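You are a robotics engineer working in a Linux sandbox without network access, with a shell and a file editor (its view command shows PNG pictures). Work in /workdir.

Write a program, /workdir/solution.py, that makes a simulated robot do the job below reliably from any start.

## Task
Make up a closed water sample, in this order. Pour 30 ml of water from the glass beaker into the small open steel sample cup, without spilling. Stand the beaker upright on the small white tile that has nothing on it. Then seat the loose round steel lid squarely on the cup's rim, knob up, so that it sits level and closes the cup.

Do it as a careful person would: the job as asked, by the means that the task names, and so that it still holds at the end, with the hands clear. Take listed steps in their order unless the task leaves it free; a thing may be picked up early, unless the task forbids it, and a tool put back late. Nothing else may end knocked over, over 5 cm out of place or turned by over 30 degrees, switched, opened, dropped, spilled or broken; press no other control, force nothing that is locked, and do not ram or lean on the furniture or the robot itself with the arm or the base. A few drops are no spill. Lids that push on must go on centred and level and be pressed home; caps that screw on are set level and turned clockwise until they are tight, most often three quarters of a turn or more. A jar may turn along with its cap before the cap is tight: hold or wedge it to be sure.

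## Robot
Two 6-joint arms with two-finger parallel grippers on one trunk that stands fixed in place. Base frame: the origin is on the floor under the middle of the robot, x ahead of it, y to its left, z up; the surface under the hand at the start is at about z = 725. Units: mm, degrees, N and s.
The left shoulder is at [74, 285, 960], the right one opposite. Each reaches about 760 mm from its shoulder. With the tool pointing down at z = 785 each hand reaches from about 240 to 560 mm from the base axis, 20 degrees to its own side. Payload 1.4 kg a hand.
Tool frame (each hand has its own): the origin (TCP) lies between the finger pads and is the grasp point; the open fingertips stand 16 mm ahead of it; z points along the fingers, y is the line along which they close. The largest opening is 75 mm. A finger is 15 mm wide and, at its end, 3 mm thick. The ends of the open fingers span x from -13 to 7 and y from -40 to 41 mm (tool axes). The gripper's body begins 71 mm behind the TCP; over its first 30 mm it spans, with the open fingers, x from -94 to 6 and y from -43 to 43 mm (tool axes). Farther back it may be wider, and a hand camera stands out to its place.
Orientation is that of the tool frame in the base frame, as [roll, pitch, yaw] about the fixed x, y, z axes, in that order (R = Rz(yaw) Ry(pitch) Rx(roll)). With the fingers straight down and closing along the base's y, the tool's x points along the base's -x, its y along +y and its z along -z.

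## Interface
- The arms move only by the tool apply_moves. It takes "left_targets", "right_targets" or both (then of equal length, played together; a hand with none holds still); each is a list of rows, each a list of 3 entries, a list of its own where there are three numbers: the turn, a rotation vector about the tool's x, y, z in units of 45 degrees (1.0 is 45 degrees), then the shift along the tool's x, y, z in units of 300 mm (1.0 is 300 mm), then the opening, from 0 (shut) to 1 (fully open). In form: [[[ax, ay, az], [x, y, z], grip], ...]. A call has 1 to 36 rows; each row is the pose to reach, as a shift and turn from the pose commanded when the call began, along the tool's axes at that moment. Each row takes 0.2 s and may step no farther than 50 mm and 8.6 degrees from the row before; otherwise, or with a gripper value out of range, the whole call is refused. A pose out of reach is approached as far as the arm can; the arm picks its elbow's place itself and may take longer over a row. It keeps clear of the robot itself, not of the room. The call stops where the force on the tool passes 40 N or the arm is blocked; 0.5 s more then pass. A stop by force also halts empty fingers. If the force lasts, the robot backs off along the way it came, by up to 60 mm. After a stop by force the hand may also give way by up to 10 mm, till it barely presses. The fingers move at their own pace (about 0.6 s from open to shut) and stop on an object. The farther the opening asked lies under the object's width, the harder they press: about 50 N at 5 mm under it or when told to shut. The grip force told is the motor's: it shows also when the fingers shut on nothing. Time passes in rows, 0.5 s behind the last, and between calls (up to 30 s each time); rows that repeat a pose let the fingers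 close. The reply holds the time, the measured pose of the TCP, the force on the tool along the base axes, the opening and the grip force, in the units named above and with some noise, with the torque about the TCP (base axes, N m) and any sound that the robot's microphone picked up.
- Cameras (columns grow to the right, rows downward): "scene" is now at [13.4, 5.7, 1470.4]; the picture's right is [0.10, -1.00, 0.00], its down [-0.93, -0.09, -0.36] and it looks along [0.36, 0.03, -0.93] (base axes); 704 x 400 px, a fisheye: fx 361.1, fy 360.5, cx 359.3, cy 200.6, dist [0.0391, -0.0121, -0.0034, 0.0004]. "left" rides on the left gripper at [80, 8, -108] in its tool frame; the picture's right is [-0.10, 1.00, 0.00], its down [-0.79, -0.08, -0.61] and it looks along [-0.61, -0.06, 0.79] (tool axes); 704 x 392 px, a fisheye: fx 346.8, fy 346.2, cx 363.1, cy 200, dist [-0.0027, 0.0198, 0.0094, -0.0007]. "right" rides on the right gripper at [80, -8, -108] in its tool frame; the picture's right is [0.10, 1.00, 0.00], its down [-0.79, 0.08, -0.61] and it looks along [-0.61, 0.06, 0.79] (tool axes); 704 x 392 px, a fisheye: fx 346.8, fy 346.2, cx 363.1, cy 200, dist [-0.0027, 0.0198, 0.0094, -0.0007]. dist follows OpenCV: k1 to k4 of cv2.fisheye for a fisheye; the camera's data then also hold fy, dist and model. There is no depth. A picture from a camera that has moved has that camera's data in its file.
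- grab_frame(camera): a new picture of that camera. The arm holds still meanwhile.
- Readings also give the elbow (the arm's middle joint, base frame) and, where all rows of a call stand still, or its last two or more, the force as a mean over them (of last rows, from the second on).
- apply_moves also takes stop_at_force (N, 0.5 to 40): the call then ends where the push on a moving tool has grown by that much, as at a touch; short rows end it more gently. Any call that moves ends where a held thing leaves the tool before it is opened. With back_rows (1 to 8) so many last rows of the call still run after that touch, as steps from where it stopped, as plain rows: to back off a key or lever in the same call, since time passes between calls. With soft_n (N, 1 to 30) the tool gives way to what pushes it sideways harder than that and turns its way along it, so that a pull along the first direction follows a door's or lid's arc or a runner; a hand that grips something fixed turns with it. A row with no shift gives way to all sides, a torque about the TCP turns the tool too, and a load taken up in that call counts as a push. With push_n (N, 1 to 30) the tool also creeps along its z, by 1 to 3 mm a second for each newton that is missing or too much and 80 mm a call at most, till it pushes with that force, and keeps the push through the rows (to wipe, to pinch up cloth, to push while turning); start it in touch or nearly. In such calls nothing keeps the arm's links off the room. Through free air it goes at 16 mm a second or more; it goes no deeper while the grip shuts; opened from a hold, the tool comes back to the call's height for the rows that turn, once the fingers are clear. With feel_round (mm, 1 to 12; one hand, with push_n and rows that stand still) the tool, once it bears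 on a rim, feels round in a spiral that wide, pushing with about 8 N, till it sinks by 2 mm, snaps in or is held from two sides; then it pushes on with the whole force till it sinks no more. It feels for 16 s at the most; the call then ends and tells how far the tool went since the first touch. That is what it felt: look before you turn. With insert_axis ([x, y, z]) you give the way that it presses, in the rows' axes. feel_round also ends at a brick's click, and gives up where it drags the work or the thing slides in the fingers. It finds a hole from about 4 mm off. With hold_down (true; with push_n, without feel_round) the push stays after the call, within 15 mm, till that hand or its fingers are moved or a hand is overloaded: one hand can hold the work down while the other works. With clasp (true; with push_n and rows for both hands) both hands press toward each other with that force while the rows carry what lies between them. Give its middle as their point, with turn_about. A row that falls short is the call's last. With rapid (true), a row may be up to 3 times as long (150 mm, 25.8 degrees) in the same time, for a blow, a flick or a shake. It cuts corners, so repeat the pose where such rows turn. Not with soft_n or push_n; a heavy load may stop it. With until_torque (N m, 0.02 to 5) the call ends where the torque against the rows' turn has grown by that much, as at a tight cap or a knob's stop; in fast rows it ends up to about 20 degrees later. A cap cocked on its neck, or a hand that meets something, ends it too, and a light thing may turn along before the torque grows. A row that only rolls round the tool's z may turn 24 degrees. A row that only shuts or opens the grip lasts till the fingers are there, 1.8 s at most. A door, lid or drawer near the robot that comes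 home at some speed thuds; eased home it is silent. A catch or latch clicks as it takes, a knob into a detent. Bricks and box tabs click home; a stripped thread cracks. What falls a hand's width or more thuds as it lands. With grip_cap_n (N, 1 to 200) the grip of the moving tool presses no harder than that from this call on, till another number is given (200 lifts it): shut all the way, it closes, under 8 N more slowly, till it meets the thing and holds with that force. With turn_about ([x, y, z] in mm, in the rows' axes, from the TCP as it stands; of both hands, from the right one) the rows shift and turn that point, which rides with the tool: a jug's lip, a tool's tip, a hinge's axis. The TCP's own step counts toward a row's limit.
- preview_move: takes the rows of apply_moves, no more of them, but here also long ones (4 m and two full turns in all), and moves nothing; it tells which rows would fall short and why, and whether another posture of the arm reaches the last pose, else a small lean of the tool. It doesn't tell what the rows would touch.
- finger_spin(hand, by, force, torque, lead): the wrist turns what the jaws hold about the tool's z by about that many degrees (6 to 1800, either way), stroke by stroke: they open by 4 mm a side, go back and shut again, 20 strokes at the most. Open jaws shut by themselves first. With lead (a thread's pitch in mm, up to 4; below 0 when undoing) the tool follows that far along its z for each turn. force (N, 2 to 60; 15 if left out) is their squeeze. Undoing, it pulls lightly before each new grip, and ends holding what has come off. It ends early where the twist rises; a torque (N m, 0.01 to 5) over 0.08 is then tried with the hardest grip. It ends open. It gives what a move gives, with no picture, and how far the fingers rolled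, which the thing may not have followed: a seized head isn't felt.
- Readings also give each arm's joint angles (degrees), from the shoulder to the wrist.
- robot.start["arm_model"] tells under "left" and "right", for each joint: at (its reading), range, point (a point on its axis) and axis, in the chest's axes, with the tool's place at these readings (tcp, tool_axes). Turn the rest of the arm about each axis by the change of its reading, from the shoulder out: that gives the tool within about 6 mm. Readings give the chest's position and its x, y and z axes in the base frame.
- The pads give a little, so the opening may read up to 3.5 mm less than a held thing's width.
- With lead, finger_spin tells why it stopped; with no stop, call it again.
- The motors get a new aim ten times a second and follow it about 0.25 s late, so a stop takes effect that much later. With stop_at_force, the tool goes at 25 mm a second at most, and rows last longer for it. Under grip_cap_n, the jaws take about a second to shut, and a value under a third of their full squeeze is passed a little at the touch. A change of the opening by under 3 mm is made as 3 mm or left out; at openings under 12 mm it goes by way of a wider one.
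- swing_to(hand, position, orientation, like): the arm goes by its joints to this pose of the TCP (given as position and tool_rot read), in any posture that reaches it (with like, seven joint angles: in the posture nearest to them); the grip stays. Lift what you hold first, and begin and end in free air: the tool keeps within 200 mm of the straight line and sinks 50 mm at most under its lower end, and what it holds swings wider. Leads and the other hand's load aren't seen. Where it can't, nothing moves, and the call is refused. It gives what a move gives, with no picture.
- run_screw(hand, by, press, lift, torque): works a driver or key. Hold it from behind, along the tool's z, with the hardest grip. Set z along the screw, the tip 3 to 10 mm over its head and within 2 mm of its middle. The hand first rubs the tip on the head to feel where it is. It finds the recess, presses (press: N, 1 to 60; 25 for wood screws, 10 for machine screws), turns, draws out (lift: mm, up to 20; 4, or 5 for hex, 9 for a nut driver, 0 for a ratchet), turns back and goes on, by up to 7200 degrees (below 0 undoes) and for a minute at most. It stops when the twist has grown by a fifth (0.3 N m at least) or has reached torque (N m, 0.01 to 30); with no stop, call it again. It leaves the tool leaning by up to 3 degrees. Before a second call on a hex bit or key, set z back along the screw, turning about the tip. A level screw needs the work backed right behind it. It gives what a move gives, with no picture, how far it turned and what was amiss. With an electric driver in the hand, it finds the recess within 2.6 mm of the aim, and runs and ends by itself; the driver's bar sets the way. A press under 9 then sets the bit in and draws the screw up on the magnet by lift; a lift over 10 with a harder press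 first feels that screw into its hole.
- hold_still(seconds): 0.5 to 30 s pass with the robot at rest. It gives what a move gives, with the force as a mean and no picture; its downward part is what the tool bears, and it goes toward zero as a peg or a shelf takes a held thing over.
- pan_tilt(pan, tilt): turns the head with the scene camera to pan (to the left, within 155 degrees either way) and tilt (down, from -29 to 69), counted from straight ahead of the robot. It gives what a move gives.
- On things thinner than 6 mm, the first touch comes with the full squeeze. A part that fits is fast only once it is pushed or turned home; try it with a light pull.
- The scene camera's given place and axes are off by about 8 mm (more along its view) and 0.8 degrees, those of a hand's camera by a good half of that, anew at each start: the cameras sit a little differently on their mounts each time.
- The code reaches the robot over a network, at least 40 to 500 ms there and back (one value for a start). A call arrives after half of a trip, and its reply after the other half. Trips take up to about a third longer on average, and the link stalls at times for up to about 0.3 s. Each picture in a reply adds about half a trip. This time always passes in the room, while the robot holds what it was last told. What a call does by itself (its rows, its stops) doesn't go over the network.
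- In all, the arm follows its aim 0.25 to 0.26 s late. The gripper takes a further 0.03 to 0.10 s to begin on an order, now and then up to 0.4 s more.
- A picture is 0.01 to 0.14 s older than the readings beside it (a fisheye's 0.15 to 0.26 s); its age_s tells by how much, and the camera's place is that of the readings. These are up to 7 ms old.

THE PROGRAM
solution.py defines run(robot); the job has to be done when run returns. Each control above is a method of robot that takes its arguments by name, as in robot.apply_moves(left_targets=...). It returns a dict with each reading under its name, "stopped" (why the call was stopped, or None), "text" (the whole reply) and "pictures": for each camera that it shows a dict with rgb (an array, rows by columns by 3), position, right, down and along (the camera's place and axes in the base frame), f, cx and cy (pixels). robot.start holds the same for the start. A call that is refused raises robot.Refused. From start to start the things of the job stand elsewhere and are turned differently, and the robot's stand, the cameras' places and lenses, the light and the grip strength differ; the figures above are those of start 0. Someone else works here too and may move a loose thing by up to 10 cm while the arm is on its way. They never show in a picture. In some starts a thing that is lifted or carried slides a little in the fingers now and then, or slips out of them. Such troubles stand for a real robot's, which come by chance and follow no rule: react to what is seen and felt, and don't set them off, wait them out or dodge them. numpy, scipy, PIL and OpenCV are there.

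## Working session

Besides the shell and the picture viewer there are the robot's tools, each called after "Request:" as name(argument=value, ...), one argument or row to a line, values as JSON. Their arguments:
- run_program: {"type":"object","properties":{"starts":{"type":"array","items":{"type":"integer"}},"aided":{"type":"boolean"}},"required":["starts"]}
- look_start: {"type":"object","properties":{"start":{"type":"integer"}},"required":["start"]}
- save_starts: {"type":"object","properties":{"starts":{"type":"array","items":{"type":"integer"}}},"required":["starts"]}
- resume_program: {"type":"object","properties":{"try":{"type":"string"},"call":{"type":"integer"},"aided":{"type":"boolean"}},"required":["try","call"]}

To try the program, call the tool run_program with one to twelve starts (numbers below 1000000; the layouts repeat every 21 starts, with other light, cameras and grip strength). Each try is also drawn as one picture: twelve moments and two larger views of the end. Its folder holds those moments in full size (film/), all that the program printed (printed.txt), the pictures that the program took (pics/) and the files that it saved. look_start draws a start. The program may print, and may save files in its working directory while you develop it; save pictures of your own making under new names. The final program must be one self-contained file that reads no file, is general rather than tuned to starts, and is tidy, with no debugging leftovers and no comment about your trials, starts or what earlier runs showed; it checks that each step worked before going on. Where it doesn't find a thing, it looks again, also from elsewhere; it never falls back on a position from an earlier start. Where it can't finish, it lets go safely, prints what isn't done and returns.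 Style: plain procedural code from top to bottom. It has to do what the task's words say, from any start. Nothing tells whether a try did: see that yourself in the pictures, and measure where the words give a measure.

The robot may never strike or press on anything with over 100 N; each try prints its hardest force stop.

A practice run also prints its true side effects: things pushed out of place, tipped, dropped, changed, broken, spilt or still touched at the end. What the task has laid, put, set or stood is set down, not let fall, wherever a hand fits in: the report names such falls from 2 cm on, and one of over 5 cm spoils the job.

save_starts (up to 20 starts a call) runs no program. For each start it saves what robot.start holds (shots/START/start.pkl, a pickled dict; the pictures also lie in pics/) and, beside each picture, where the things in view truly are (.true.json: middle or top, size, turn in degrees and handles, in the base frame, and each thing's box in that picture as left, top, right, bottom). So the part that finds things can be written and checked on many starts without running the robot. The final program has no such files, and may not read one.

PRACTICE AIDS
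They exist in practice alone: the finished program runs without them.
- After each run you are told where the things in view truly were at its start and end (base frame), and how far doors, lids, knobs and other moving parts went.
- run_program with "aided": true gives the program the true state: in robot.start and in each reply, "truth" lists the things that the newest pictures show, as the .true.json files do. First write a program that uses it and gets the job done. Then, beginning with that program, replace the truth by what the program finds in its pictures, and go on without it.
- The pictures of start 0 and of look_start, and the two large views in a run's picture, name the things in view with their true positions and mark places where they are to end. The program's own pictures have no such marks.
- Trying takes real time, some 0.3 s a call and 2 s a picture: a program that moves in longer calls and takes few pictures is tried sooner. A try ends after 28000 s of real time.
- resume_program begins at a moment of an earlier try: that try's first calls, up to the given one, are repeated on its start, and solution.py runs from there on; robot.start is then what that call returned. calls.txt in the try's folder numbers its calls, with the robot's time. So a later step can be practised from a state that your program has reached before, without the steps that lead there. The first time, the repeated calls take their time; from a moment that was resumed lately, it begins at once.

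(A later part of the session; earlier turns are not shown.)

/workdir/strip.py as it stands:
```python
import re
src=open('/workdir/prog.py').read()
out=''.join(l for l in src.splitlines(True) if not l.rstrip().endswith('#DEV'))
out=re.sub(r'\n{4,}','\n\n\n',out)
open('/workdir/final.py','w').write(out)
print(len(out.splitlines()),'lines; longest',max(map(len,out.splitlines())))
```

View /workdir/view/s.png

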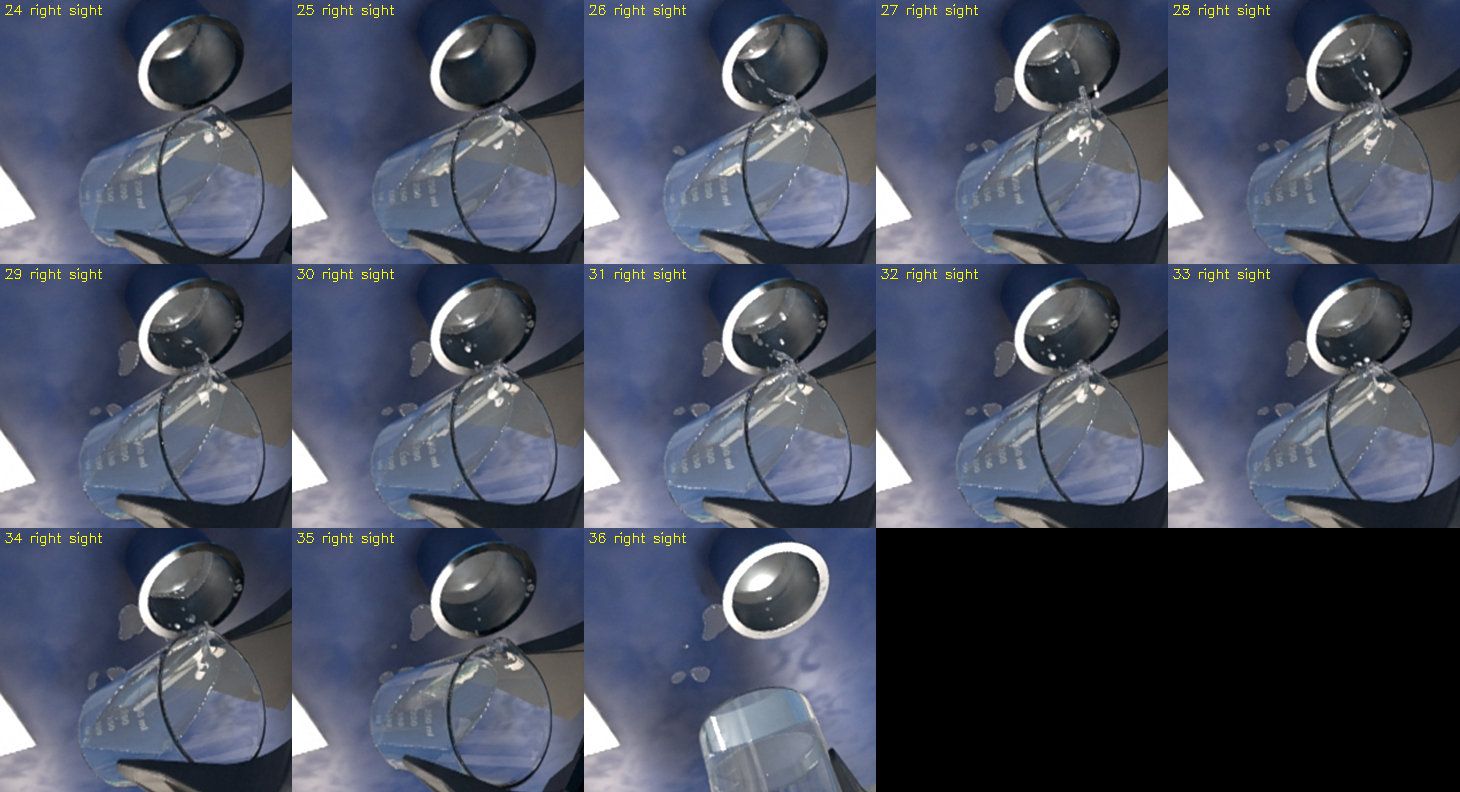

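```bash
cd /workdir && ls && python3 strip.py && wc final.py && cat wrap.py | head -80
```

```text
__pycache__
crops.py
data.py
dev.py
draw.py
ed.py
exp_head.py
exp_lid.py
exp_pour.py
exp_pour2.py
exp_pour3.py
exp_seat.py
final.py
kin.py
mont.py
pics
plan1.py
prog.py
prog_018.py
prog_019.py
prog_021.py
prog_022.py
prog_027.py
prog_031.py
runs
see.py
sheet.py
shots
solution.py
start0
strip.py
t1.py
t2.py
t3.py
t4.py
t5.py
t_bk.py
t_bk2.py
t_clear.py
t_clear2.py
t_det.py
t_elb.py
t_elb2.py
t_feas.py
t_feas2.py
t_feas3.py
t_feas4.py
t_feas_base.py
t_fing.py
t_fing2.py
t_fing3.py
t_geo.py
t_lev.py
t_lid.py
t_mv.py
t_pud.py
t_rad.py
t_rad2.py
t_rad3.py
t_sp.py
t_sp2.py
t_sp3.py
t_stat.py
t_sur.py
t_sur2.py
t_sur3.py
t_vol.py
t_w.py
t_x.py
tools_list.py
view
vis.py
wrap.py
1105 lines; longest 120
 1105  6605 48718 final.py
import sys; sys.path.insert(0,'/workdir')
import pickle, traceback, time, numpy as np
import prog
np.set_printoptions(precision=1,suppress=True,linewidth=200)
MAIN=None
NAMES={'lab beaker':'beaker','steel sample cup':'cup','flat cup lid':'lid','small white tile':'tile'}
class Proxy:
    def __init__(s,r):
        s.r=r; s.start=r.start; s.Refused=r.Refused; s.log=[]; s.last=r.start; s.f=open('notes.txt','w'); s.n=0; s.seen={}
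    def note(s,*a):
        print(*[round(float(x),1) if isinstance(x,(float,np.floating)) else x for x in a],file=s.f,flush=True)
        if s.log: s.log[-1]['notes'].append(a)
    def changed(s,t):
        v=(t['centre'],t['tilt'],t['yaw']); c=s.seen.get(t['name'])!=v; s.seen[t['name']]=v; return c
    def __getattr__(s,name):
        def call(**k):
            r=getattr(s.r,name)(**k); s.n+=1
            if name=='grab_frame':
                c=k['camera']; fr=sys._getframe(2)
                s.log.append(dict(tag=fr.f_code.co_name,cam=c,pic=r['pictures'][c],r={k:v for k,v in s.last.items() if k!='pictures'},truth=r.get('truth'),notes=[],
                    arm=pickle.loads(pickle.dumps(prog.ARM)),place=dict(prog.PLACE),view=dict(fr.f_locals.get('view',{})),poured=prog.STATE.get('poured'),
                    loc={k:v for k,v in fr.f_locals.items() if isinstance(v,(int,float,str,np.ndarray,tuple,np.floating))}))
                t=' '.join(f"{NAMES[t['name']]}={t['centre']}/{t['tilt']}/{t['yaw']:.0f}" for t in (r.get('truth') or []) if t['name'] in NAMES and s.changed(t)).replace('.0','').replace(', ',',')
                print(f"#{len(s.log)-1} call {s.n} t={s.last['time']} {c} {fr.f_code.co_name} | {t}",file=s.f,flush=True)
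            elif name!='preview_move': s.last=r
            return r
        return call
def run(robot):
    p=Proxy(robot); prog.note=p.note; t=time.time()
    try: (MAIN or prog.run)(p)
    except Exception: traceback.print_exc(limit=-3,file=sys.stdout)
    finally:
        pickle.dump(p.log,open('log.pkl','wb')); print('real %.0f s'%(time.time()-t))
```

```bash
cd /workdir && sed -n 1,420p prog.py
```

```text
"""Pour 30 ml from the beaker into the cup, stand the beaker on the empty tile, put the lid on the cup.

The left hand works the beaker while the right hand's camera watches; the right hand then moves the lid.
The arms' readings are a few degrees off, so every fine move is steered by outlines fitted to pictures.
Lengths are in mm, angles in degrees, volumes in ml.
"""
import cv2
import numpy as np
from scipy.spatial.transform import Rotation

UP = np.array([0.0, 0.0, 1.0])
LEVEL = np.eye(3)
ROUND = np.arange(0, 360, 7.5)

SAMPLE = 30.0
BENCH = 725.0
BEAKER_R, BEAKER_H, SPOUT = 34.2, 95.0, 3.3
CUP_R, CUP_IN, CUP_H, CUP_FLOOR = 31.2, 25.9, 41.0, 1.0
LID_R, LID_H, KNOB_R, KNOB_H = 32.55, 3.5, 6.0, 15.5
TILE_HALF, TILE_H = np.array([105.0, 68.0]), 6.0
ML_PER_MM, ML_PER_DEGREE = np.pi * CUP_IN ** 2 / 1000, 4.3

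PARK = dict(left=[250.0, 430.0, 1000.0], right=[250.0, -430.0, 1000.0])
SHOULDER = dict(left=np.array([60.0, 300.0, 0.0]), right=np.array([60.0, -300.0, 0.0]))
LENS = dict(left=np.array([80.0, 8.0, -108.0]), right=np.array([80.0, -8.0, -108.0]))
FINGER = np.array([[[6.2, 37.5, 15.5], [-4.8, 37.5, 15.5]], [[-8.8, 37.5, 11.6], [-26.8, 37.5, -12.0]],
                   [[8.2, 39.4, 12.2], [8.2, 43.0, -7.8]], [[8.2, 43.8, -12.8], [8.2, 53.2, -35.8]]])
BULK = np.array([[80, 0, -108], [-70, 0, -88], [-20, 40, -88], [-20, -40, -88], [-15, 40, -25], [-15, -40, -25]])
BULK_RADIUS = np.array([35, 32, 32, 32, 15, 15])
FINGERTIP, FINGERTIP_HALF = np.array([-2.4, 39.0, 6.0]), np.array([10.6, 1.5])
DECK_EDGE, DECK_TOP = 163.0, 860.0

HELD = dict(left="beaker", right="lid")
HELD_WIDTH = dict(left=(63, 74), right=(6, 15))
POUR_PITCH, POUR_SIDE, REACH_PITCH, RETREAT = 34, 55, 25, 38
LID_PITCHES, LID_SIDES, BLIND_PITCH = (62, 72, 82, 52, 92, 104, 116), np.array([0, 25, -25, 50, -50, 75]), 95
SURE_FAR = dict(beaker=0.68, cup=0.82, lid=0.9, tile=1.25)
SURE_NEAR = dict(beaker=0.4, cup=0.55, lid=0.55, tile=0.8)

STATE, ARM, PLACE, YAW, LOST = {}, {}, {}, {}, set()


class Trouble(Exception):
    """A step did not work out."""


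def note(*a): pass  #DEV


# ---------------------------------------------------------------- geometry

def turn(degrees):
    return Rotation.from_rotvec(np.array(degrees, float), degrees=True).as_matrix()


def turn_of(R):
    return Rotation.from_matrix(R).as_rotvec(degrees=True)


def norm(v):
    return np.linalg.norm(v)


def unit(v):
    return v / (np.linalg.norm(v, axis=-1, keepdims=True) + 1e-12)


def heading(angle):
    a = np.radians(angle)
    return np.stack([np.cos(a), np.sin(a), 0 * a], -1)


def azimuth(v):
    return np.degrees(np.arctan2(v[1], v[0]))


def wrap(angle):
    return (angle + 180) % 360 - 180


def between(a, b):
    """The least rotation that takes direction a to direction b."""
    axis = np.cross(a, b)
    return turn(unit(axis) * np.degrees(np.arctan2(norm(axis), a @ b)))


def pointing(toward, pitch):
    """Tool orientation with the fingers toward that azimuth and that far below the horizontal."""
    return Rotation.from_euler("xyz", [180, 90 - pitch, 180 + toward], degrees=True).as_matrix()


def at_height(point, height):
    return np.array([point[0], point[1], BENCH + height])


def grid(*spans):
    axes = [np.linspace(-half, half, 2 * int(np.ceil(half / step)) + 1) for half, step in spans]
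    return np.stack(np.meshgrid(*axes, indexing="ij"), -1).reshape(-1, len(spans))


# ---------------------------------------------------------------- outlines
# A shape gives curves (points, tangents, kind of edge) for a thing at centre, turned by R.
# The centre of beaker, cup and lid is that of the rim; the beaker's x axis points to its spout.

def ring(centre, R, radius, angles=ROUND):
    points = centre + (np.reshape(radius, (-1, 1)) * heading(angles)) @ R.T
    return points, unit(np.gradient(points, axis=0))


def segment(a, b, n):
    return np.linspace(a, b, n), np.tile(unit(b - a), (n, 1))


def rim_shape(cam, centre, R, angles=ROUND):
    radius = BEAKER_R + SPOUT * np.maximum(0, 1 - np.abs(wrap(angles)) / 18)
    return [(*ring(centre, R, radius, angles), "dark")]


def beaker_shape(cam, centre, R):
    eye = (cam["at"] - centre) @ R
    half = np.degrees(np.arccos(min(BEAKER_R / norm(eye[:2]), 0.9)))
    front = azimuth(eye) + np.linspace(-half, half, 24)
    sides = ring(centre, R, BEAKER_R, front)[0][[0, -1]]
    return [*rim_shape(cam, centre, R), (*ring(centre - 92.5 * R[:, 2], R, BEAKER_R, front), "step"),
            *[(*segment(p - 8 * R[:, 2], p - 88 * R[:, 2], 20), "step") for p in sides]]


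def cup_shape(cam, centre, R):
    return [(*ring(centre, R, radius), "step") for radius in (CUP_R, CUP_IN)]


def lid_shape(cam, centre, R):
    knob = centre + KNOB_H * R[:, 2]
    return [(*ring(centre, R, LID_R), "step"),
            (*ring(knob, between(UP, unit(cam["at"] - knob)), KNOB_R, ROUND[::4]), "step")]


def tile_shape(cam, centre, R):
    corners = [centre + R[:, :2] @ (TILE_HALF * s) for s in ((1, 1), (-1, 1), (-1, -1), (1, -1))]
    return [(*segment(0.95 * a + 0.05 * b, 0.05 * a + 0.95 * b, 14), "step")
            for a, b in zip(corners, corners[1:] + corners[:1])]


def finger_shape(cam, centre, R):
    return [(*segment(*(centre + (edge * [1, side, 1]) @ R.T), 12), "step") for side in (-1, 1) for edge in FINGER]


SHAPE = dict(cup=cup_shape, beaker=beaker_shape, lid=lid_shape, tile=tile_shape)
HEIGHT = dict(beaker=BEAKER_H, cup=CUP_H, lid=LID_H, tile=TILE_H)


# ---------------------------------------------------------------- pictures

def camera(picture):
    """The camera's data, with maps of how clearly and which way steps and dark lines run in its picture."""
    rgb = picture["rgb"].astype(np.float32)
    log = cv2.GaussianBlur(np.log(rgb + 15), (0, 0), 0.8)
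    gy, gx = np.gradient(log, axis=(0, 1))
    size = (gx * gx + gy * gy).sum(-1)
    step = np.dstack([(gx * gx - gy * gy).sum(-1), 2 * (gx * gy).sum(-1)]) / (size + 12 * np.median(size))[..., None]
    xy, xx = np.gradient(gx.mean(-1))
    yy = np.gradient(gy.mean(-1), axis=0)
    bend = np.hypot(xx - yy, 2 * xy)
    dark = np.dstack([xx - yy, 2 * xy]) / np.hypot(bend, 6 * np.median(bend))[..., None]
    axes = np.array([picture["right"], picture["down"], picture["along"]]).T
    return dict(soft=cv2.GaussianBlur(rgb, (0, 0), 0.6), step=step, dark=dark, light=log.mean(-1),
                blue=log[..., 2] - log[..., 0], free=np.pad(np.ones_like(size[4:-4, 4:-4]), 4),
                rgb=rgb,  #DEV
                at=np.array(picture["position"], float), R=Rotation.from_matrix(axes).as_matrix(),
                dist=[float(k) for k in picture["dist"]], **{k: float(picture[k]) for k in ("f", "fy", "cx", "cy")})


def masked(cam, outline):
    """The camera with the part of its picture that a thing with this outline hides left out."""
    hidden = cv2.fillPoly(np.zeros_like(cam["free"]), [np.int32(np.round(project(cam, outline)))], 1)
    free = cam["free"] * (1 - cv2.dilate(hidden, np.ones((5, 5))))
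    return dict(cam, free=free, step=cam["step"] * free[..., None])


def pixel(cam, x, y, z):
    """Column and row of points given along the fisheye camera's own axes."""
    r = np.sqrt(x * x + y * y) + 1e-6
    t = np.arctan2(r, z)
    t2, k = t * t, cam["dist"]
    d = t * (1 + t2 * (k[0] + t2 * (k[1] + t2 * (k[2] + t2 * k[3])))) / r
    return x * d * cam["f"] + cam["cx"], y * d * cam["fy"] + cam["cy"]


def project(cam, points):
    return np.stack(pixel(cam, *np.moveaxis((points - cam["at"]) @ cam["R"], -1, 0)), -1)


def sample(image, uv):
    return cv2.remap(image, uv.astype(np.float32), None, cv2.INTER_LINEAR)


def across(cam, points, tangents):
    uv = project(cam, points)
    t = unit(project(cam, points + 0.1 * tangents) - uv)
    return uv, t, t[:, ::-1] * [1, -1]


def match(cam, curves, shifts=np.zeros((1, 3))):
    """How well the curves follow edges of the picture, for each shift of them."""
    parts = np.array_split(np.float32(shifts @ cam["R"]).T[..., None], len(shifts) // 500 + 1, axis=1)
    total = 0
    for points, tangents, kind in curves:
        n = across(cam, points, tangents)[2]
        way = np.float32([n[:, 0] ** 2 - n[:, 1] ** 2, 2 * n[:, 0] * n[:, 1]]).T.ravel()
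        q = np.float32((points - cam["at"]) @ cam["R"]).T[:, None]
        total += np.concatenate([cv2.remap(cam[kind], *pixel(cam, *(q + part)), cv2.INTER_LINEAR)
                                 .reshape(-1, len(way)) @ way for part in parts])
    return total / sum(len(curve[0]) for curve in curves)


def edges(cam, points, tangents, kind, reach):
    """The edge next to each point of a curve: its pixel, its normal and how clear it is."""
    uv, t, n = across(cam, points, tangents)
    s = np.arange(-reach - 2, reach + 2.01, 0.5)
    p = np.mean([sample(cam["soft"], uv[:, None] + s[:, None] * n[:, None] + k * t[:, None])
                 for k in (-1.2, 0, 1.2)], 0)
    if kind == "step":
        g = np.linalg.norm(p[:, 5:-3] - p[:, 3:-5] + 0.5 * (p[:, 6:-2] - p[:, 2:-6]), axis=-1)
    else:
        g = np.maximum((np.minimum(p[:, 8:], p[:, :-8]) - p[:, 4:-4]).sum(-1), 0)
    s, row = s[4:-4], np.arange(len(uv))
    clear = g ** 2 / (g ** 2 + 12.0 ** 2)
    peak = (g[:, 1:-1] >= g[:, :-2]) & (g[:, 1:-1] > g[:, 2:])
    i = 1 + (peak * (clear * g ** 0.3 * np.exp(-(s / reach) ** 2))[:, 1:-1]).argmax(1)
    a, b, c = g[row, i - 1], g[row, i], g[row, i + 1]
    offset = s[i] + np.clip(0.25 * (a - c) / np.minimum(a - 2 * b + c, -1e-6), -0.5, 0.5)
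    found = uv + offset[:, None] * n
    return found, n, clear[row, i] * peak.any(1) * sample(cam["free"], found[None])[0]


def fit(cam, shape, centre, R, shift=20, tilt=5, spin=0.01, reaches=(5, 4, 3, 2, 2)):
    """Draw a shape onto the edges near it; shift, tilt and spin say how unsure the given pose is.

    Returns the centre, the rotation and the share of the outline in view that lies on a clear edge.
    """
    def curves(x):
        return shape(cam, centre + x[:3], R @ turn(x[3:]))

    def misfit(x):
        return ((project(cam, np.concatenate([c[0] for c in curves(x)])) - found) * normal).sum(1)

    x, prior = np.zeros(6), 1 / np.array([shift, shift, shift, tilt, tilt, spin]) ** 2
    for reach in reaches:
        found, normal, clear = map(np.concatenate, zip(*[edges(cam, *c, reach) for c in curves(x)]))
        r = misfit(x)
        J = np.stack([(misfit(x + 0.1 * e) - r) / 0.1 for e in np.eye(6)], 1)
        d = np.zeros(6)
        for scale in reach / np.array([1, 2, 3, 3]):
            w = clear / (1 + ((r + J @ d) / scale) ** 2) ** 2
            d = -np.linalg.solve(J.T @ (w[:, None] * J) + np.diag(prior), J.T @ (w * r) + prior * x)
        x = x + d
    visible = max(sample(cam["free"], found[None]).mean(), 0.5)
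    return centre + x[:3], R @ turn(x[3:]), float(np.mean(clear * np.exp(-((r + J @ d) / 0.9) ** 2)) / visible)


def best(fits):
    return max(fits, key=lambda f: f[2])


def track(cam, shape, centre, R, span, lean=0, **unsure):
    """Find a shape again within span mm and lean degrees of where it is expected."""
    distance = norm(centre - cam["at"])
    shifts = grid((span, distance / 240), (span, distance / 240), (span, distance / 40))
    shifts = shifts @ between(UP, unit(cam["at"] - centre)).T
    starts = []
    for tilt in grid((lean, 5), (lean, 5), (0, 1)):
        score = match(cam, shape(cam, centre, R @ turn(tilt)), shifts)
        starts.append((centre + shifts[score.argmax()], R @ turn(tilt), score.max()))
    starts.sort(key=lambda s: -s[2])
    return best(fit(cam, shape, *s[:2], **unsure) for s in starts[:4])


def peaks(cam, shape, centre, blocks, shifts):
    """The best place for an upright shape in each block, best first."""
    found = []
    for block in centre + blocks:
        score = match(cam, shape(cam, block, LEVEL), shifts)
        found.append((block + shifts[score.argmax()], score.max()))
    return sorted(found, key=lambda f: -f[1])


def looks_like(cam, kind, centre):
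    """A bonus for the signs beyond its outline that this is the thing: bench around it, and its shine inside."""
    around = project(cam, ring(at_height(centre, 10), LEVEL, 70)[0])[None]
    heights = (10, 50, 90) if kind == "beaker" else (HEIGHT[kind],)
    inside = np.concatenate([ring(at_height(centre, h), LEVEL, np.resize([10, 15, 20], 48))[0] for h in heights])
    paler = sample(cam["light"], project(cam, inside)[None]) - np.median(sample(cam["light"], around))
    low, middle, spread = np.percentile(paler, 20), np.median(paler), paler.std()
    shine = dict(lid=low > 0.2, cup=low < 0.2 < spread, beaker=0.05 < middle < 0.4 and spread < 0.24)[kind]
    bench = np.median(sample(cam["blue"], around)) > 0.15 * np.percentile(cam["blue"], 90)
    return 0.1 * bench + 0.1 * shine + 0.1 * (bench and shine)


def find_tile(cam, centre, half, yaws):
    """The plainest white oblong of the tile's size within half (x, y) of centre: its place, turn and score."""
    mm = 4
    points = centre + grid((half[0] + 140, mm), (half[1] + 140, mm), (0, 1))
    points = points.reshape(len(np.unique(points[:, 0])), -1, 3)
    light, blue = (sample(cam[layer], project(cam, points)) for layer in ("light", "blue"))
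    bench = blue > 0.5 * np.percentile(blue, 90)
    white = ~bench & (light > np.median(light[bench]) + 0.5)
    plain = white & (np.hypot(*np.gradient(light)) < 0.06)
    offsets = grid((140, mm), (140, mm), (0, 1))
    found = []
    for yaw in yaws:
        out = (np.abs(offsets @ turn(yaw * UP))[:, :2] - TILE_HALF).max(1).reshape(71, 71)
        inner, border = out < -8, (out > 4) & (out < 20)
        score = (cv2.filter2D(np.float32(plain) - bench, -1, inner / inner.sum())
                 + cv2.filter2D(np.float32(bench) - white, -1, border / border.sum()))[35:-35, 35:-35]
        found.append((points[35:-35, 35:-35].reshape(-1, 3)[score.argmax()], turn(yaw * UP), score.max()))
    return best(found)


def spout_votes(cam, centre, R):
    """For every second degree round the beaker's axis from R, how much the picture speaks for the spout being there."""
    angles = np.arange(0, 360, 2)
    centre, R, _ = fit(cam, rim_shape, centre, R, tilt=3, reaches=(3, 2, 2))
    score = np.array([match(cam, rim_shape(cam, centre, R @ turn(a * UP), angles))[0] for a in angles])
    return score - score.mean()


def verdict(votes):
    """The spout's angle, and by how much it leads all others."""
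    note('spout', wrap(2 * votes.argmax()), 'lead %.3f' % (votes.max() - np.roll(votes, -votes.argmax())[13:-12].max()))  #DEV
    return wrap(2 * votes.argmax()), votes.max() - np.roll(votes, -votes.argmax())[13:-12].max()


def water_in_cup(cam, known):
    """The amount in the cup, read off the water's edge on the far wall at or above the known amount; or None."""
    depths = max(3.5, known / ML_PER_MM - 1.5) + np.arange(-1.25, 12, 0.25)
    around = heading(azimuth(PLACE["cup"] - cam["at"]) + np.linspace(-55, 55, 56))
    wall = at_height(PLACE["cup"], CUP_FLOOR) + CUP_IN * around + depths[:, None, None] * UP
    ray = cam["at"] - wall
    mouth = wall + ray * (PLACE["cup"][2] - wall[..., 2:]) / ray[..., 2:]
    visible = (np.linalg.norm(mouth - PLACE["cup"], axis=-1) < CUP_IN - 1.5)[:-10]
    grey = cv2.blur(sample(cam["soft"], project(cam, wall)).mean(-1), (1, 3))
    paler = np.tanh((grey[2:-8] - grey[8:-2]) / 8)
    score = (paler * visible).sum(1) / (visible.sum(1) + 5) - 0.012 * (depths[5:-5] - depths[5])
    top = score >= 0.85 * score.max()
    top &= np.abs(np.arange(len(score)) - score.argmax()) < 6
    note('   water %.1f ml score %.2f' % (depths[5:-5][top].mean() * ML_PER_MM if top.any() else -1, score.max()))  #DEV
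    return depths[5:-5][top].mean() * ML_PER_MM if score.max() > 0.3 else None


def levelled(cam, seen, R, place):
    """The camera in the frame in which a thing seen there and turned by R stands upright at place."""
    Q = between(R[:, 2], UP)
    return dict(cam, at=place + Q @ (cam["at"] - seen), R=Q @ cam["R"])


# ---------------------------------------------------------------- arms

def pose(hand):
    reply = STATE["reply"]
    return (np.array(reply[hand + "_position"], float),
            Rotation.from_euler("xyz", reply[hand + "_tool_rot"], degrees=True).as_matrix())


def width(hand):
    return STATE["reply"][hand + "_gripper_width"]


def rows(hand, poses):
    """Rows that take the measured pose to these poses; the command keeps its lead over the reading."""
    p0, R0 = pose(hand)
    return {hand + "_targets": [[(turn_of(R0.T @ R) / 45).tolist(), (R0.T @ (p - p0) / 300).tolist(), ARM[hand]["grip"]]
                                for p, R in poses]}


def radial(hand, point):
    return azimuth(point - SHOULDER[hand])


def reachable(hand, poses, body, stretch):
    """Whether the arm can go through the poses, with these margins to its own body and to its full stretch."""
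    probes = [(p + way, R) for p, R in poses for way in (body * heading(180), stretch * heading(radial(hand, p)))]
    return "every row is in reach" in STATE["robot"].preview_move(**rows(hand, probes))["text"]


def clearance(poses, other):
    """How far the bulk of a hand in these poses stays from the other thing."""
    x, y, z = np.moveaxis([p + BULK @ R.T - PLACE[other] for p, R in poses], -1, 0)
    return (np.hypot(np.maximum(np.hypot(x, y) - BEAKER_R, 0), np.maximum(z, 0)) - BULK_RADIUS).min()


def workable(hand, poses, place, others=(), stretch=12):
    """Whether the hand reaches the poses, keeps off the other things and sees the place past the robot's deck."""
    near = at_height(place, 0) + BEAKER_R * heading(180)
    for p, R in poses:
        eye = p + R @ LENS[hand]
        if np.interp(DECK_TOP, [near[2], eye[2]], [near[0], eye[0]]) < DECK_EDGE:
            return False
    return all(clearance(poses, other) > 0 for other in others) and reachable(hand, poses, 12, stretch)


def play(hand, poses, **options):
    """Play the poses in one call. Tells whether the arm got near the last of them."""
    reply = STATE["reply"] = STATE["robot"].apply_moves(**rows(hand, poses), **options)
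    if 'out of reach' in reply['text']: note('SHORT', reply['text'].split('can: ')[1].split('\n')[0])  #DEV
    if reply["stopped"] and not options:
        raise Trouble(f"the {hand} arm was stopped: {reply['stopped']}")
    return "out of reach" not in reply["text"] or norm(poses[-1][0] - pose(hand)[0]) < 20


def path(start, poses, step):
    """Poses at most step mm, or a fifth as many degrees, apart."""
    dense = []
    for (p0, R0), (p1, R1) in zip([start, *poses], poses):
        spin = turn_of(R0.T @ R1)
        n = int(max(norm(p1 - p0), 5 * norm(spin)) / step) + 1
        dense += [(p0 + (p1 - p0) * i / n, R0 @ turn(spin * i / n)) for i in range(1, n + 1)]
    return dense


def move(hand, *poses, step=25, tries=0, within=1.0):
```

```bash
cd /workdir && sed -n 420,800p prog.py
```

```text
def move(hand, *poses, step=25, tries=0, within=1.0):
    """Go through the poses, then correct the soft arm's lag up to tries times, till it reads within so many mm."""
    p, R = poses[-1]
    while poses:
        poses = path(pose(hand), poses, step)
        if not play(hand, poses[:36]):
            raise Trouble(f"the {hand} arm fell short of its goal")
        poses = poses[36:]
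    for _ in range(tries):
        here, turned = pose(hand)
        if max(norm(p - here), 2.5 * norm(turn_of(turned.T @ R))) < within:
            break
        play(hand, path((here, turned), [(p, R)], min(step, 10))[:36])
    note('   move', hand, p, 'err', p - pose(hand)[0], turn_of(R @ pose(hand)[1].T), 'F', STATE['reply'][hand + '_force'], 'w', width(hand))  #DEV


def back_off(hand, shift, step=20):
    """Shift the hand by as much of this as the arm reaches."""
    p, R = pose(hand)
    play(hand, path((p, R), [(p + shift, R)], step))


def set_grip(hand, opening):
    ARM[hand]["grip"] = opening
    play(hand, [pose(hand)] * 4)


def press_down(hand, seconds, **options):
    """Let the hand sink till what it holds bears on something."""
    p = pose(hand)[0]  #DEV
    play(hand, [pose(hand)] * int(5 * seconds), insert_axis=(-UP @ pose(hand)[1]).tolist(), **options)
    note('press', pose(hand)[0] - p, STATE['reply'][hand + '_force'], STATE['reply']['stopped'], [l for l in STATE['reply']['text'].split('\n') if not l.startswith(('left_', 'right_', 'chest', 'head', 'time'))])  #DEV


def wait(seconds):
    STATE["reply"] = STATE["robot"].hold_still(seconds=seconds)


def look(name):
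    cam = camera(STATE["robot"].grab_frame(camera=name)["pictures"][name])
    if name in ARM:
        cam["at"] = cam["at"] - pose(name)[1] @ ARM[name]["mount"]
    return cam


def calibrate(hand):
    """Learn how the camera sits on its mount from where it shows the open fingers."""
    p, R = pose(hand)
    seen, _, quality = track(look(hand), finger_shape, p, R, 16, tilt=0.01)
    note('mount', hand, R.T @ (seen - p), '%.2f' % quality)  #DEV
    if quality > ARM[hand]["mount quality"]:
        ARM[hand].update({"mount": ARM[hand]["mount"] + R.T @ (seen - p), "mount quality": quality})


def park(hand):
    """Lift the hand and take it to its own side, out of the head camera's view; a held beaker stays upright."""
    beaker = hand == "left" and ARM[hand]["hold"]
    rise = BENCH + (145 if beaker else 190) - pose(hand)[0][2]
    if rise > 5:
        back_off(hand, rise * UP, 15)
    if beaker:
        steer([stand_pose(np.array([440, 240, BENCH]), -15, 90)], step=15)
    else:
        move(hand, (np.array(PARK[hand]), pointing(0, 90)))


# ---------------------------------------------------------------- finding things

def survey():
    """Find the lost things with the head camera, turning the head for another look while one is in doubt."""
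    middle, scores = np.array([470.0, -60.0, BENCH]), {kind: 0 for kind in SHAPE if kind in LOST}
    for pan, tilt in ((0, 62), (25, 55), (-25, 55)):
        doubtful = [kind for kind in scores if scores[kind] < SURE_FAR[kind]]
        if not doubtful:
            break
        STATE["reply"] = STATE["robot"].pan_tilt(pan=pan, tilt=tilt)
        cam = STATE["overview"] = look("scene")
        for kind in doubtful:
            if kind == "tile":
                centre, R, score = find_tile(cam, middle + TILE_H * UP, (300, 400), range(0, 180, 3))
            else:
                found = peaks(cam, SHAPE[kind], middle + HEIGHT[kind] * UP, grid((300, 100), (450, 100), (0, 1)),
                              grid((50, 2.5), (50, 2.5), (0, 1)))
                centre, R, score = best((c, LEVEL, s + looks_like(cam, kind, c) - 0.15 * taken(kind, c))
                                        for c, s in found)
            note('survey', kind, centre, '%.2f' % score)  #DEV
            if score > scores[kind]:
                scores[kind], PLACE[kind], YAW[kind] = score, centre, azimuth(R[:, 0])
    LOST.difference_update(kind for kind in scores if scores[kind] > 0.7 * SURE_FAR[kind])
    if LOST:
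        raise Trouble("can't find the " + " and the ".join(sorted(LOST)))


def lost(kind):
    LOST.add(kind)
    return Trouble(f"the hand's camera doesn't show the {kind}")


def resting(kind, point):
    """The place of a thing that rests under that point: on the bench, or the lid on the cup."""
    on_cup = kind == "lid" and norm((point - PLACE["cup"])[:2]) < 30
    return at_height(point, HEIGHT[kind] + CUP_H * on_cup)


def taken(kind, place):
    """Whether another round thing is known to stand at that place."""
    return any(norm((place - PLACE[other])[:2]) < 45 for other in PLACE if other not in (kind, "tile"))


def find(cam, kind):
    """Fit the thing in a hand's picture, within 15 cm of where it was last seen; None if it isn't there."""
    if kind == "tile":
        centre, R, _ = find_tile(cam, PLACE[kind], (130, 130), YAW[kind] + np.arange(-30, 31, 3))
        centre, R, quality = fit(cam, tile_shape, centre, R, spin=5, reaches=(12, 8, 5, 3, 2, 2))
    else:
        shape = rim_shape if kind == "beaker" else SHAPE[kind]
        found = peaks(cam, shape, PLACE[kind], grid((120, 60), (120, 60), (0, 1)), grid((30, 1.5), (30, 1.5), (24, 8)))
        found = [c for c, _ in found if norm(c - PLACE[kind]) < 30 or not taken(kind, c)]
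        centre, R, quality = best(track(cam, shape, c, LEVEL, 5, 4) for c in found[:3])
    note('find', kind, centre, turn_of(between(UP, R[:, 2])), '%.2f' % quality)  #DEV
    if quality < SURE_NEAR[kind] * (0.8 if norm(centre - PLACE[kind]) < 30 else 1):
        return None
    PLACE[kind], YAW[kind] = resting(kind, centre), azimuth(R[:, 0])
    return centre, R


def follow(cam, kind, centre, R, span, lean=0, **unsure):
    """Track a thing that should be close to where it was."""
    centre, R, quality = track(cam, SHAPE[kind], centre, R, span, lean, **unsure)
    note('  follow', kind, centre, turn_of(between(UP, R[:, 2])), '%.2f' % quality)  #DEV
    if quality < 0.55 * SURE_NEAR[kind]:
        raise Trouble(f"the {kind} isn't where it was")
    return centre, R


def glimpse(cam, kind, centre, R):
    """Refine the pose of a thing that is partly hidden, if enough of it shows."""
    seen, turned, quality = track(cam, SHAPE[kind], centre, R, 5, shift=4, tilt=0.5)
    note('  glimpse', kind, seen - centre, '%.2f' % quality)  #DEV
    return (seen, turned) if quality > 0.6 * SURE_NEAR[kind] else (centre, R)


def go_and_view(hand, poses, place, **how):
    """Move to the first of the poses from which the hand's camera can see the place, and let the arm settle.

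    Poses near the arm's full stretch come last, as it swings there.
    """
    for stretch in (35, 12):
        for candidate in poses:
            if workable(hand, [candidate], place, stretch=stretch):
                move(hand, candidate, **how)
                return wait(1)
    raise Trouble(f"the {hand} arm can't reach a place to look from")


def hover(hand, side):
    """Bring the hand's camera over the thing that this hand is to take."""
    place = PLACE[HELD[hand]]
    lens = LENS[hand] + dict(left=210, right=245)[hand] * unit(np.array([-0.4, 0, 1]))
    pitches = (85, 72, 60, 50) if side == 0 and hand == "left" else (72, 60, 85, 100, 115, 50)
    turns = [pointing(radial(hand, place) + side + by, pitch) for pitch in pitches for by in (0, -35, 35)]
    go_and_view(hand, [(place - R @ lens, R) for R in turns], place)
    if ARM[hand]["mount quality"] < 0.6:
        calibrate(hand)


def look_down(hand):
    """Fit the thing from above; look again if it has been moved, and from elsewhere if it doesn't show."""
    kind = HELD[hand]
    for side in (0, 0, 30, -30):
        expected = PLACE[kind]
        hover(hand, side)
        found = find(look(hand), kind)
        if found and norm(PLACE[kind] - expected) < 45:
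            return found
    raise lost(kind)


def watch(kind, point, sides, distance):
    """Put the right camera aslant over the point, at the first of the azimuths that shows the thing, and fit it."""
    views = [(point + distance * (0.74 * heading(side) + 0.67 * UP), pointing(side + 180 - by, pitch))
             for side in sides for by, pitch in ((55, 67), (48, 60))]
    for first in (0, 2, 4):
        poses = [(eye - R @ LENS["right"], R) for eye, R in views[first:] + views[:first]]
        go_and_view("right", poses, point, tries=1, within=5)
        found = find(look("right"), kind)
        if found:
            return dict(kind=kind, seen=found[0], R=found[1])
    raise lost(kind)


# ---------------------------------------------------------------- holding
# A hold is a held thing's pose in the tool frame.

def hold_of(hand_pose, centre, R):
    p, T = hand_pose
    return T.T @ (centre - p), T.T @ R


def hand_for(hold, centre, R):
    T = R @ hold[1].T
    return centre - T @ hold[0], T


def held_side(hold):
    """The azimuth of the held thing's x axis, which is the beaker's spout, counted from the way the fingers point."""
    return wrap(90 - azimuth(hold[1][1]))


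def carried(hand):
    p, T = pose(hand)
    return p + T @ ARM[hand]["hold"][0], T @ ARM[hand]["hold"][1]


def gripping(hand):
    return HELD_WIDTH[hand][0] < width(hand) < HELD_WIDTH[hand][1] and ARM[hand]["grip"] == 0


def check_hold(hand):
    """See how the thing now sits in the fingers."""
    if not gripping(hand):
        raise Trouble(f"the {HELD[hand]} isn't in the fingers")
    new = hold_of(pose(hand), *follow(look(hand), HELD[hand], *carried(hand), 12, 4))
    note('hold', new[0], new[0] - ARM[hand]['hold'][0], turn_of(ARM[hand]['hold'][1].T @ new[1]), width(hand))  #DEV
    ARM[hand]["hold"] = new


def pick_up(hand, centre, R, height):
    set_grip(hand, 0)
    if not gripping(hand):
        raise Trouble(f"the fingers didn't close on the {HELD[hand]}")
    p, T = pose(hand)
    ARM[hand].update(hold=hold_of((p, T), centre, R), origin=(p, T))
    move(hand, (p + height * UP, T), step=10, tries=2, within=4)
    check_hold(hand)


def let_go(hand, away):
    if ARM[hand]["hold"]:
        PLACE[HELD[hand]] = resting(HELD[hand], carried(hand)[0])
    ARM[hand]["hold"] = None
    set_grip(hand, 1)
    back_off(hand, away, 7)


def set_down(hand, p, T):
    """Lower the held thing to the bench at about this pose of the hand, and let it go."""
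    move(hand, (p + 10 * UP, T), step=8, tries=2, within=3)
    press_down(hand, 2.5, push_n=3)
    let_go(hand, 75 * UP)


def put_back(hand):
    """Set a held thing down where it was taken from."""
    p, T = ARM[hand]["origin"]
    park(hand)
    move(hand, (at_height(p, 145), T), step=15, tries=1, within=5)
    set_down(hand, p, T)


# ---------------------------------------------------------------- taking the beaker

def see_beaker():
    """Fit the beaker from above, and from further sides till it is clear where its spout is; tells whether it is."""
    centre, R = look_down("left")
    votes = 0
    for count, side in enumerate((0, -30, 25, -55, 50)):
        if side:
            hover("left", side)
        cam = look("left")
        centre, R, _ = track(cam, rim_shape, centre, R, 14, 4)
        votes = votes + np.roll(spout_votes(cam, centre, R), round(azimuth(R[:, 0]) / 2))
        spout, lead = verdict(votes)
        centre, R = follow(cam, "beaker", centre, between(UP, R[:, 2]) @ turn(spout * UP), 1)
        if count > 0 and lead > 0.15:
            break
    return centre, R, lead > 0.15


def grasp_pose(centre, R, toward, pitch, back=0, up=0):
    upright, depth = between(UP, R[:, 2]), np.interp(pitch, [REACH_PITCH, POUR_PITCH, 45, 90], [22, 43, 43, 26])
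    return centre + upright @ ((up - depth) * UP - (back + 1) * heading(toward)), upright @ pointing(toward, pitch)


def grasp_path(centre, toward, pitch):
    centre = at_height(centre, BEAKER_H)
    return [grasp_pose(centre, LEVEL, toward, pitch, *offset) for offset in ((52, 55), (52, 0), (0, 0), (0, 35))]


def grasp_beaker(centre, R, toward, pitch, height):
    """Bring the fingers round the beaker from behind, steering by the left camera, and lift it."""
    note('grasp', toward, pitch, 'rel', wrap(toward - radial('left', centre)))  #DEV
    steeper = max(pitch, 48)
    for lean, back, up, span, within in ((steeper, 52, 58, 18, 4), (pitch, 50, 12, 12, 2), (pitch, 40, 0, 6, 1),
                                         (pitch, 20, 0, 5, 1)):
        move("left", grasp_pose(centre, R, toward, lean, back, up), step=15, tries=3, within=within)
        centre, R = follow(look("left"), "beaker", centre, R, span, 2.5, tilt=2)
    move("left", grasp_pose(centre, R, toward, pitch), step=6, tries=2)
    pick_up("left", centre, R, height)
    return centre, R


def free_spot(centre):
    """The beaker's own place if that is at an easy distance from the shoulder, else bare bench nearby that is."""
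    def cost(spot):
        cam = STATE["overview"]
        ground = np.concatenate([at_height(c, 0) + grid((50, 5), (50, 5), (0, 1)) for c in (spot, (spot + centre) / 2)])
        covered = sample(cam["blue"], project(cam, ground)[None]) < 0.4 * np.percentile(cam["blue"], 90)
        crowded = min(norm((spot - PLACE[other])[:2]) for other in ("cup", "lid")) < 130
        return norm(spot - centre) + 1000 * (covered.mean() + crowded)

    if 330 < norm((centre - SHOULDER["left"])[:2]) < 470:
        return centre
    sides = radial("left", centre) + np.arange(-24, 25, 6)
    return min((SHOULDER["left"] + r * heading(side) + centre[2] * UP for r in (360, 400, 440) for side in sides),
               key=cost)


def turn_beaker(centre, R):
    """Set the beaker down anew, where and turned so that it can be taken for pouring by its spout.

    A beaker too far away to be turned from above is only brought nearer.
    """
    spot, spout = free_spot(centre), azimuth(R[:, 0])
    start, end = radial("left", centre), radial("left", spot)
    by = wrap(end - 25 - POUR_SIDE - spout)
    sides = [side for side in start + np.arange(-100, 101, 10) if abs(abs(wrap(spout - side)) - 90) > 35]
    turning = sorted(sides, key=lambda side: max(abs(side - start), abs(side + by - end)))[:6]
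    fetching = sorted(sides, key=lambda side: abs(side - start + 10))[:4]
    plans = [(pitch, side, by) for pitch in (90, 75) for side in turning]
    plans += [(pitch, side, end - 25 - side) for pitch in (45, POUR_PITCH, 60) for side in fetching]
    for pitch, side, by in plans:
        carry = [grasp_pose(at_height(c, BEAKER_H), LEVEL, side + part * by, pitch, up=up)
                 for c, part, up in (((centre + spot) / 2, 0.5, 35), (spot, 1, 35), (spot, 1, 0))]
        if workable("left", grasp_path(centre, side, pitch) + carry, centre, ["cup"]):
            break
    else:
        raise Trouble("no grasp of the beaker is within reach")
    note('turn to', spot, 'by', by)  #DEV
    standing, R = grasp_beaker(centre, R, side, pitch, 30)
    poses = [(standing + part * (spot - centre) + 30 * UP, R @ turn(part * by * UP)) for part in (0.5, 1)]
    move("left", *[hand_for(ARM["left"]["hold"], *p) for p in poses], step=18, tries=1, within=4)
    check_hold("left")
    set_down("left", *hand_for(ARM["left"]["hold"], standing + spot - centre, R @ turn(by * UP)))


def take_beaker():
    """Take the beaker from the side, its spout ahead and to the right of the fingers; turn it first if need be."""
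    for turns in range(4):
        centre, R, clear = see_beaker()
        for toward in azimuth(R[:, 0]) + POUR_SIDE + np.array([0, -5]):
            if ((clear or turns) and -60 < wrap(toward - radial("left", centre)) < 35
                    and workable("left", grasp_path(centre, toward, POUR_PITCH), centre, ["cup"])):
                return grasp_beaker(centre, R, toward, POUR_PITCH, 85)
        turn_beaker(centre, R)
    raise Trouble("the beaker can't be taken for pouring")


def retake_beaker():
    """Take the beaker with the fingers as near to level as will do, which lets the arm reach farthest."""
    centre, R, _ = see_beaker()
    for pitch in (REACH_PITCH, POUR_PITCH, 60):
        for toward in radial("left", centre) + np.array([0, -25, -50, 25]):
            if workable("left", grasp_path(centre, toward, pitch), centre, ["cup"]):
                return grasp_beaker(centre, R, toward, pitch, 85)
    raise Trouble("no grasp of the beaker is within reach")


# ---------------------------------------------------------------- pouring

def pour_pose(toward, tilt, clear=0):
    """The beaker's pose with its spout over the cup's middle, as low as its wall allows; or drawn clear of that."""
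    R = turn(tilt * heading(toward + 90)) @ turn(toward * UP)
    above = np.interp(tilt, [0, 20, 40, 50, 60, 70, 90], [115, 100, 50, 36, 26, 20, 15])
    lip = PLACE["cup"] + (above + clear) * UP - (2 + clear) * heading(toward)
    return lip - (BEAKER_R + SPOUT) * R[:, 0], R


def plan_pour(ways, margins):
    """The first azimuth to pour toward that leaves the arm a margin, and how far clear of the cup that takes."""
    for margin, clear in margins:
```

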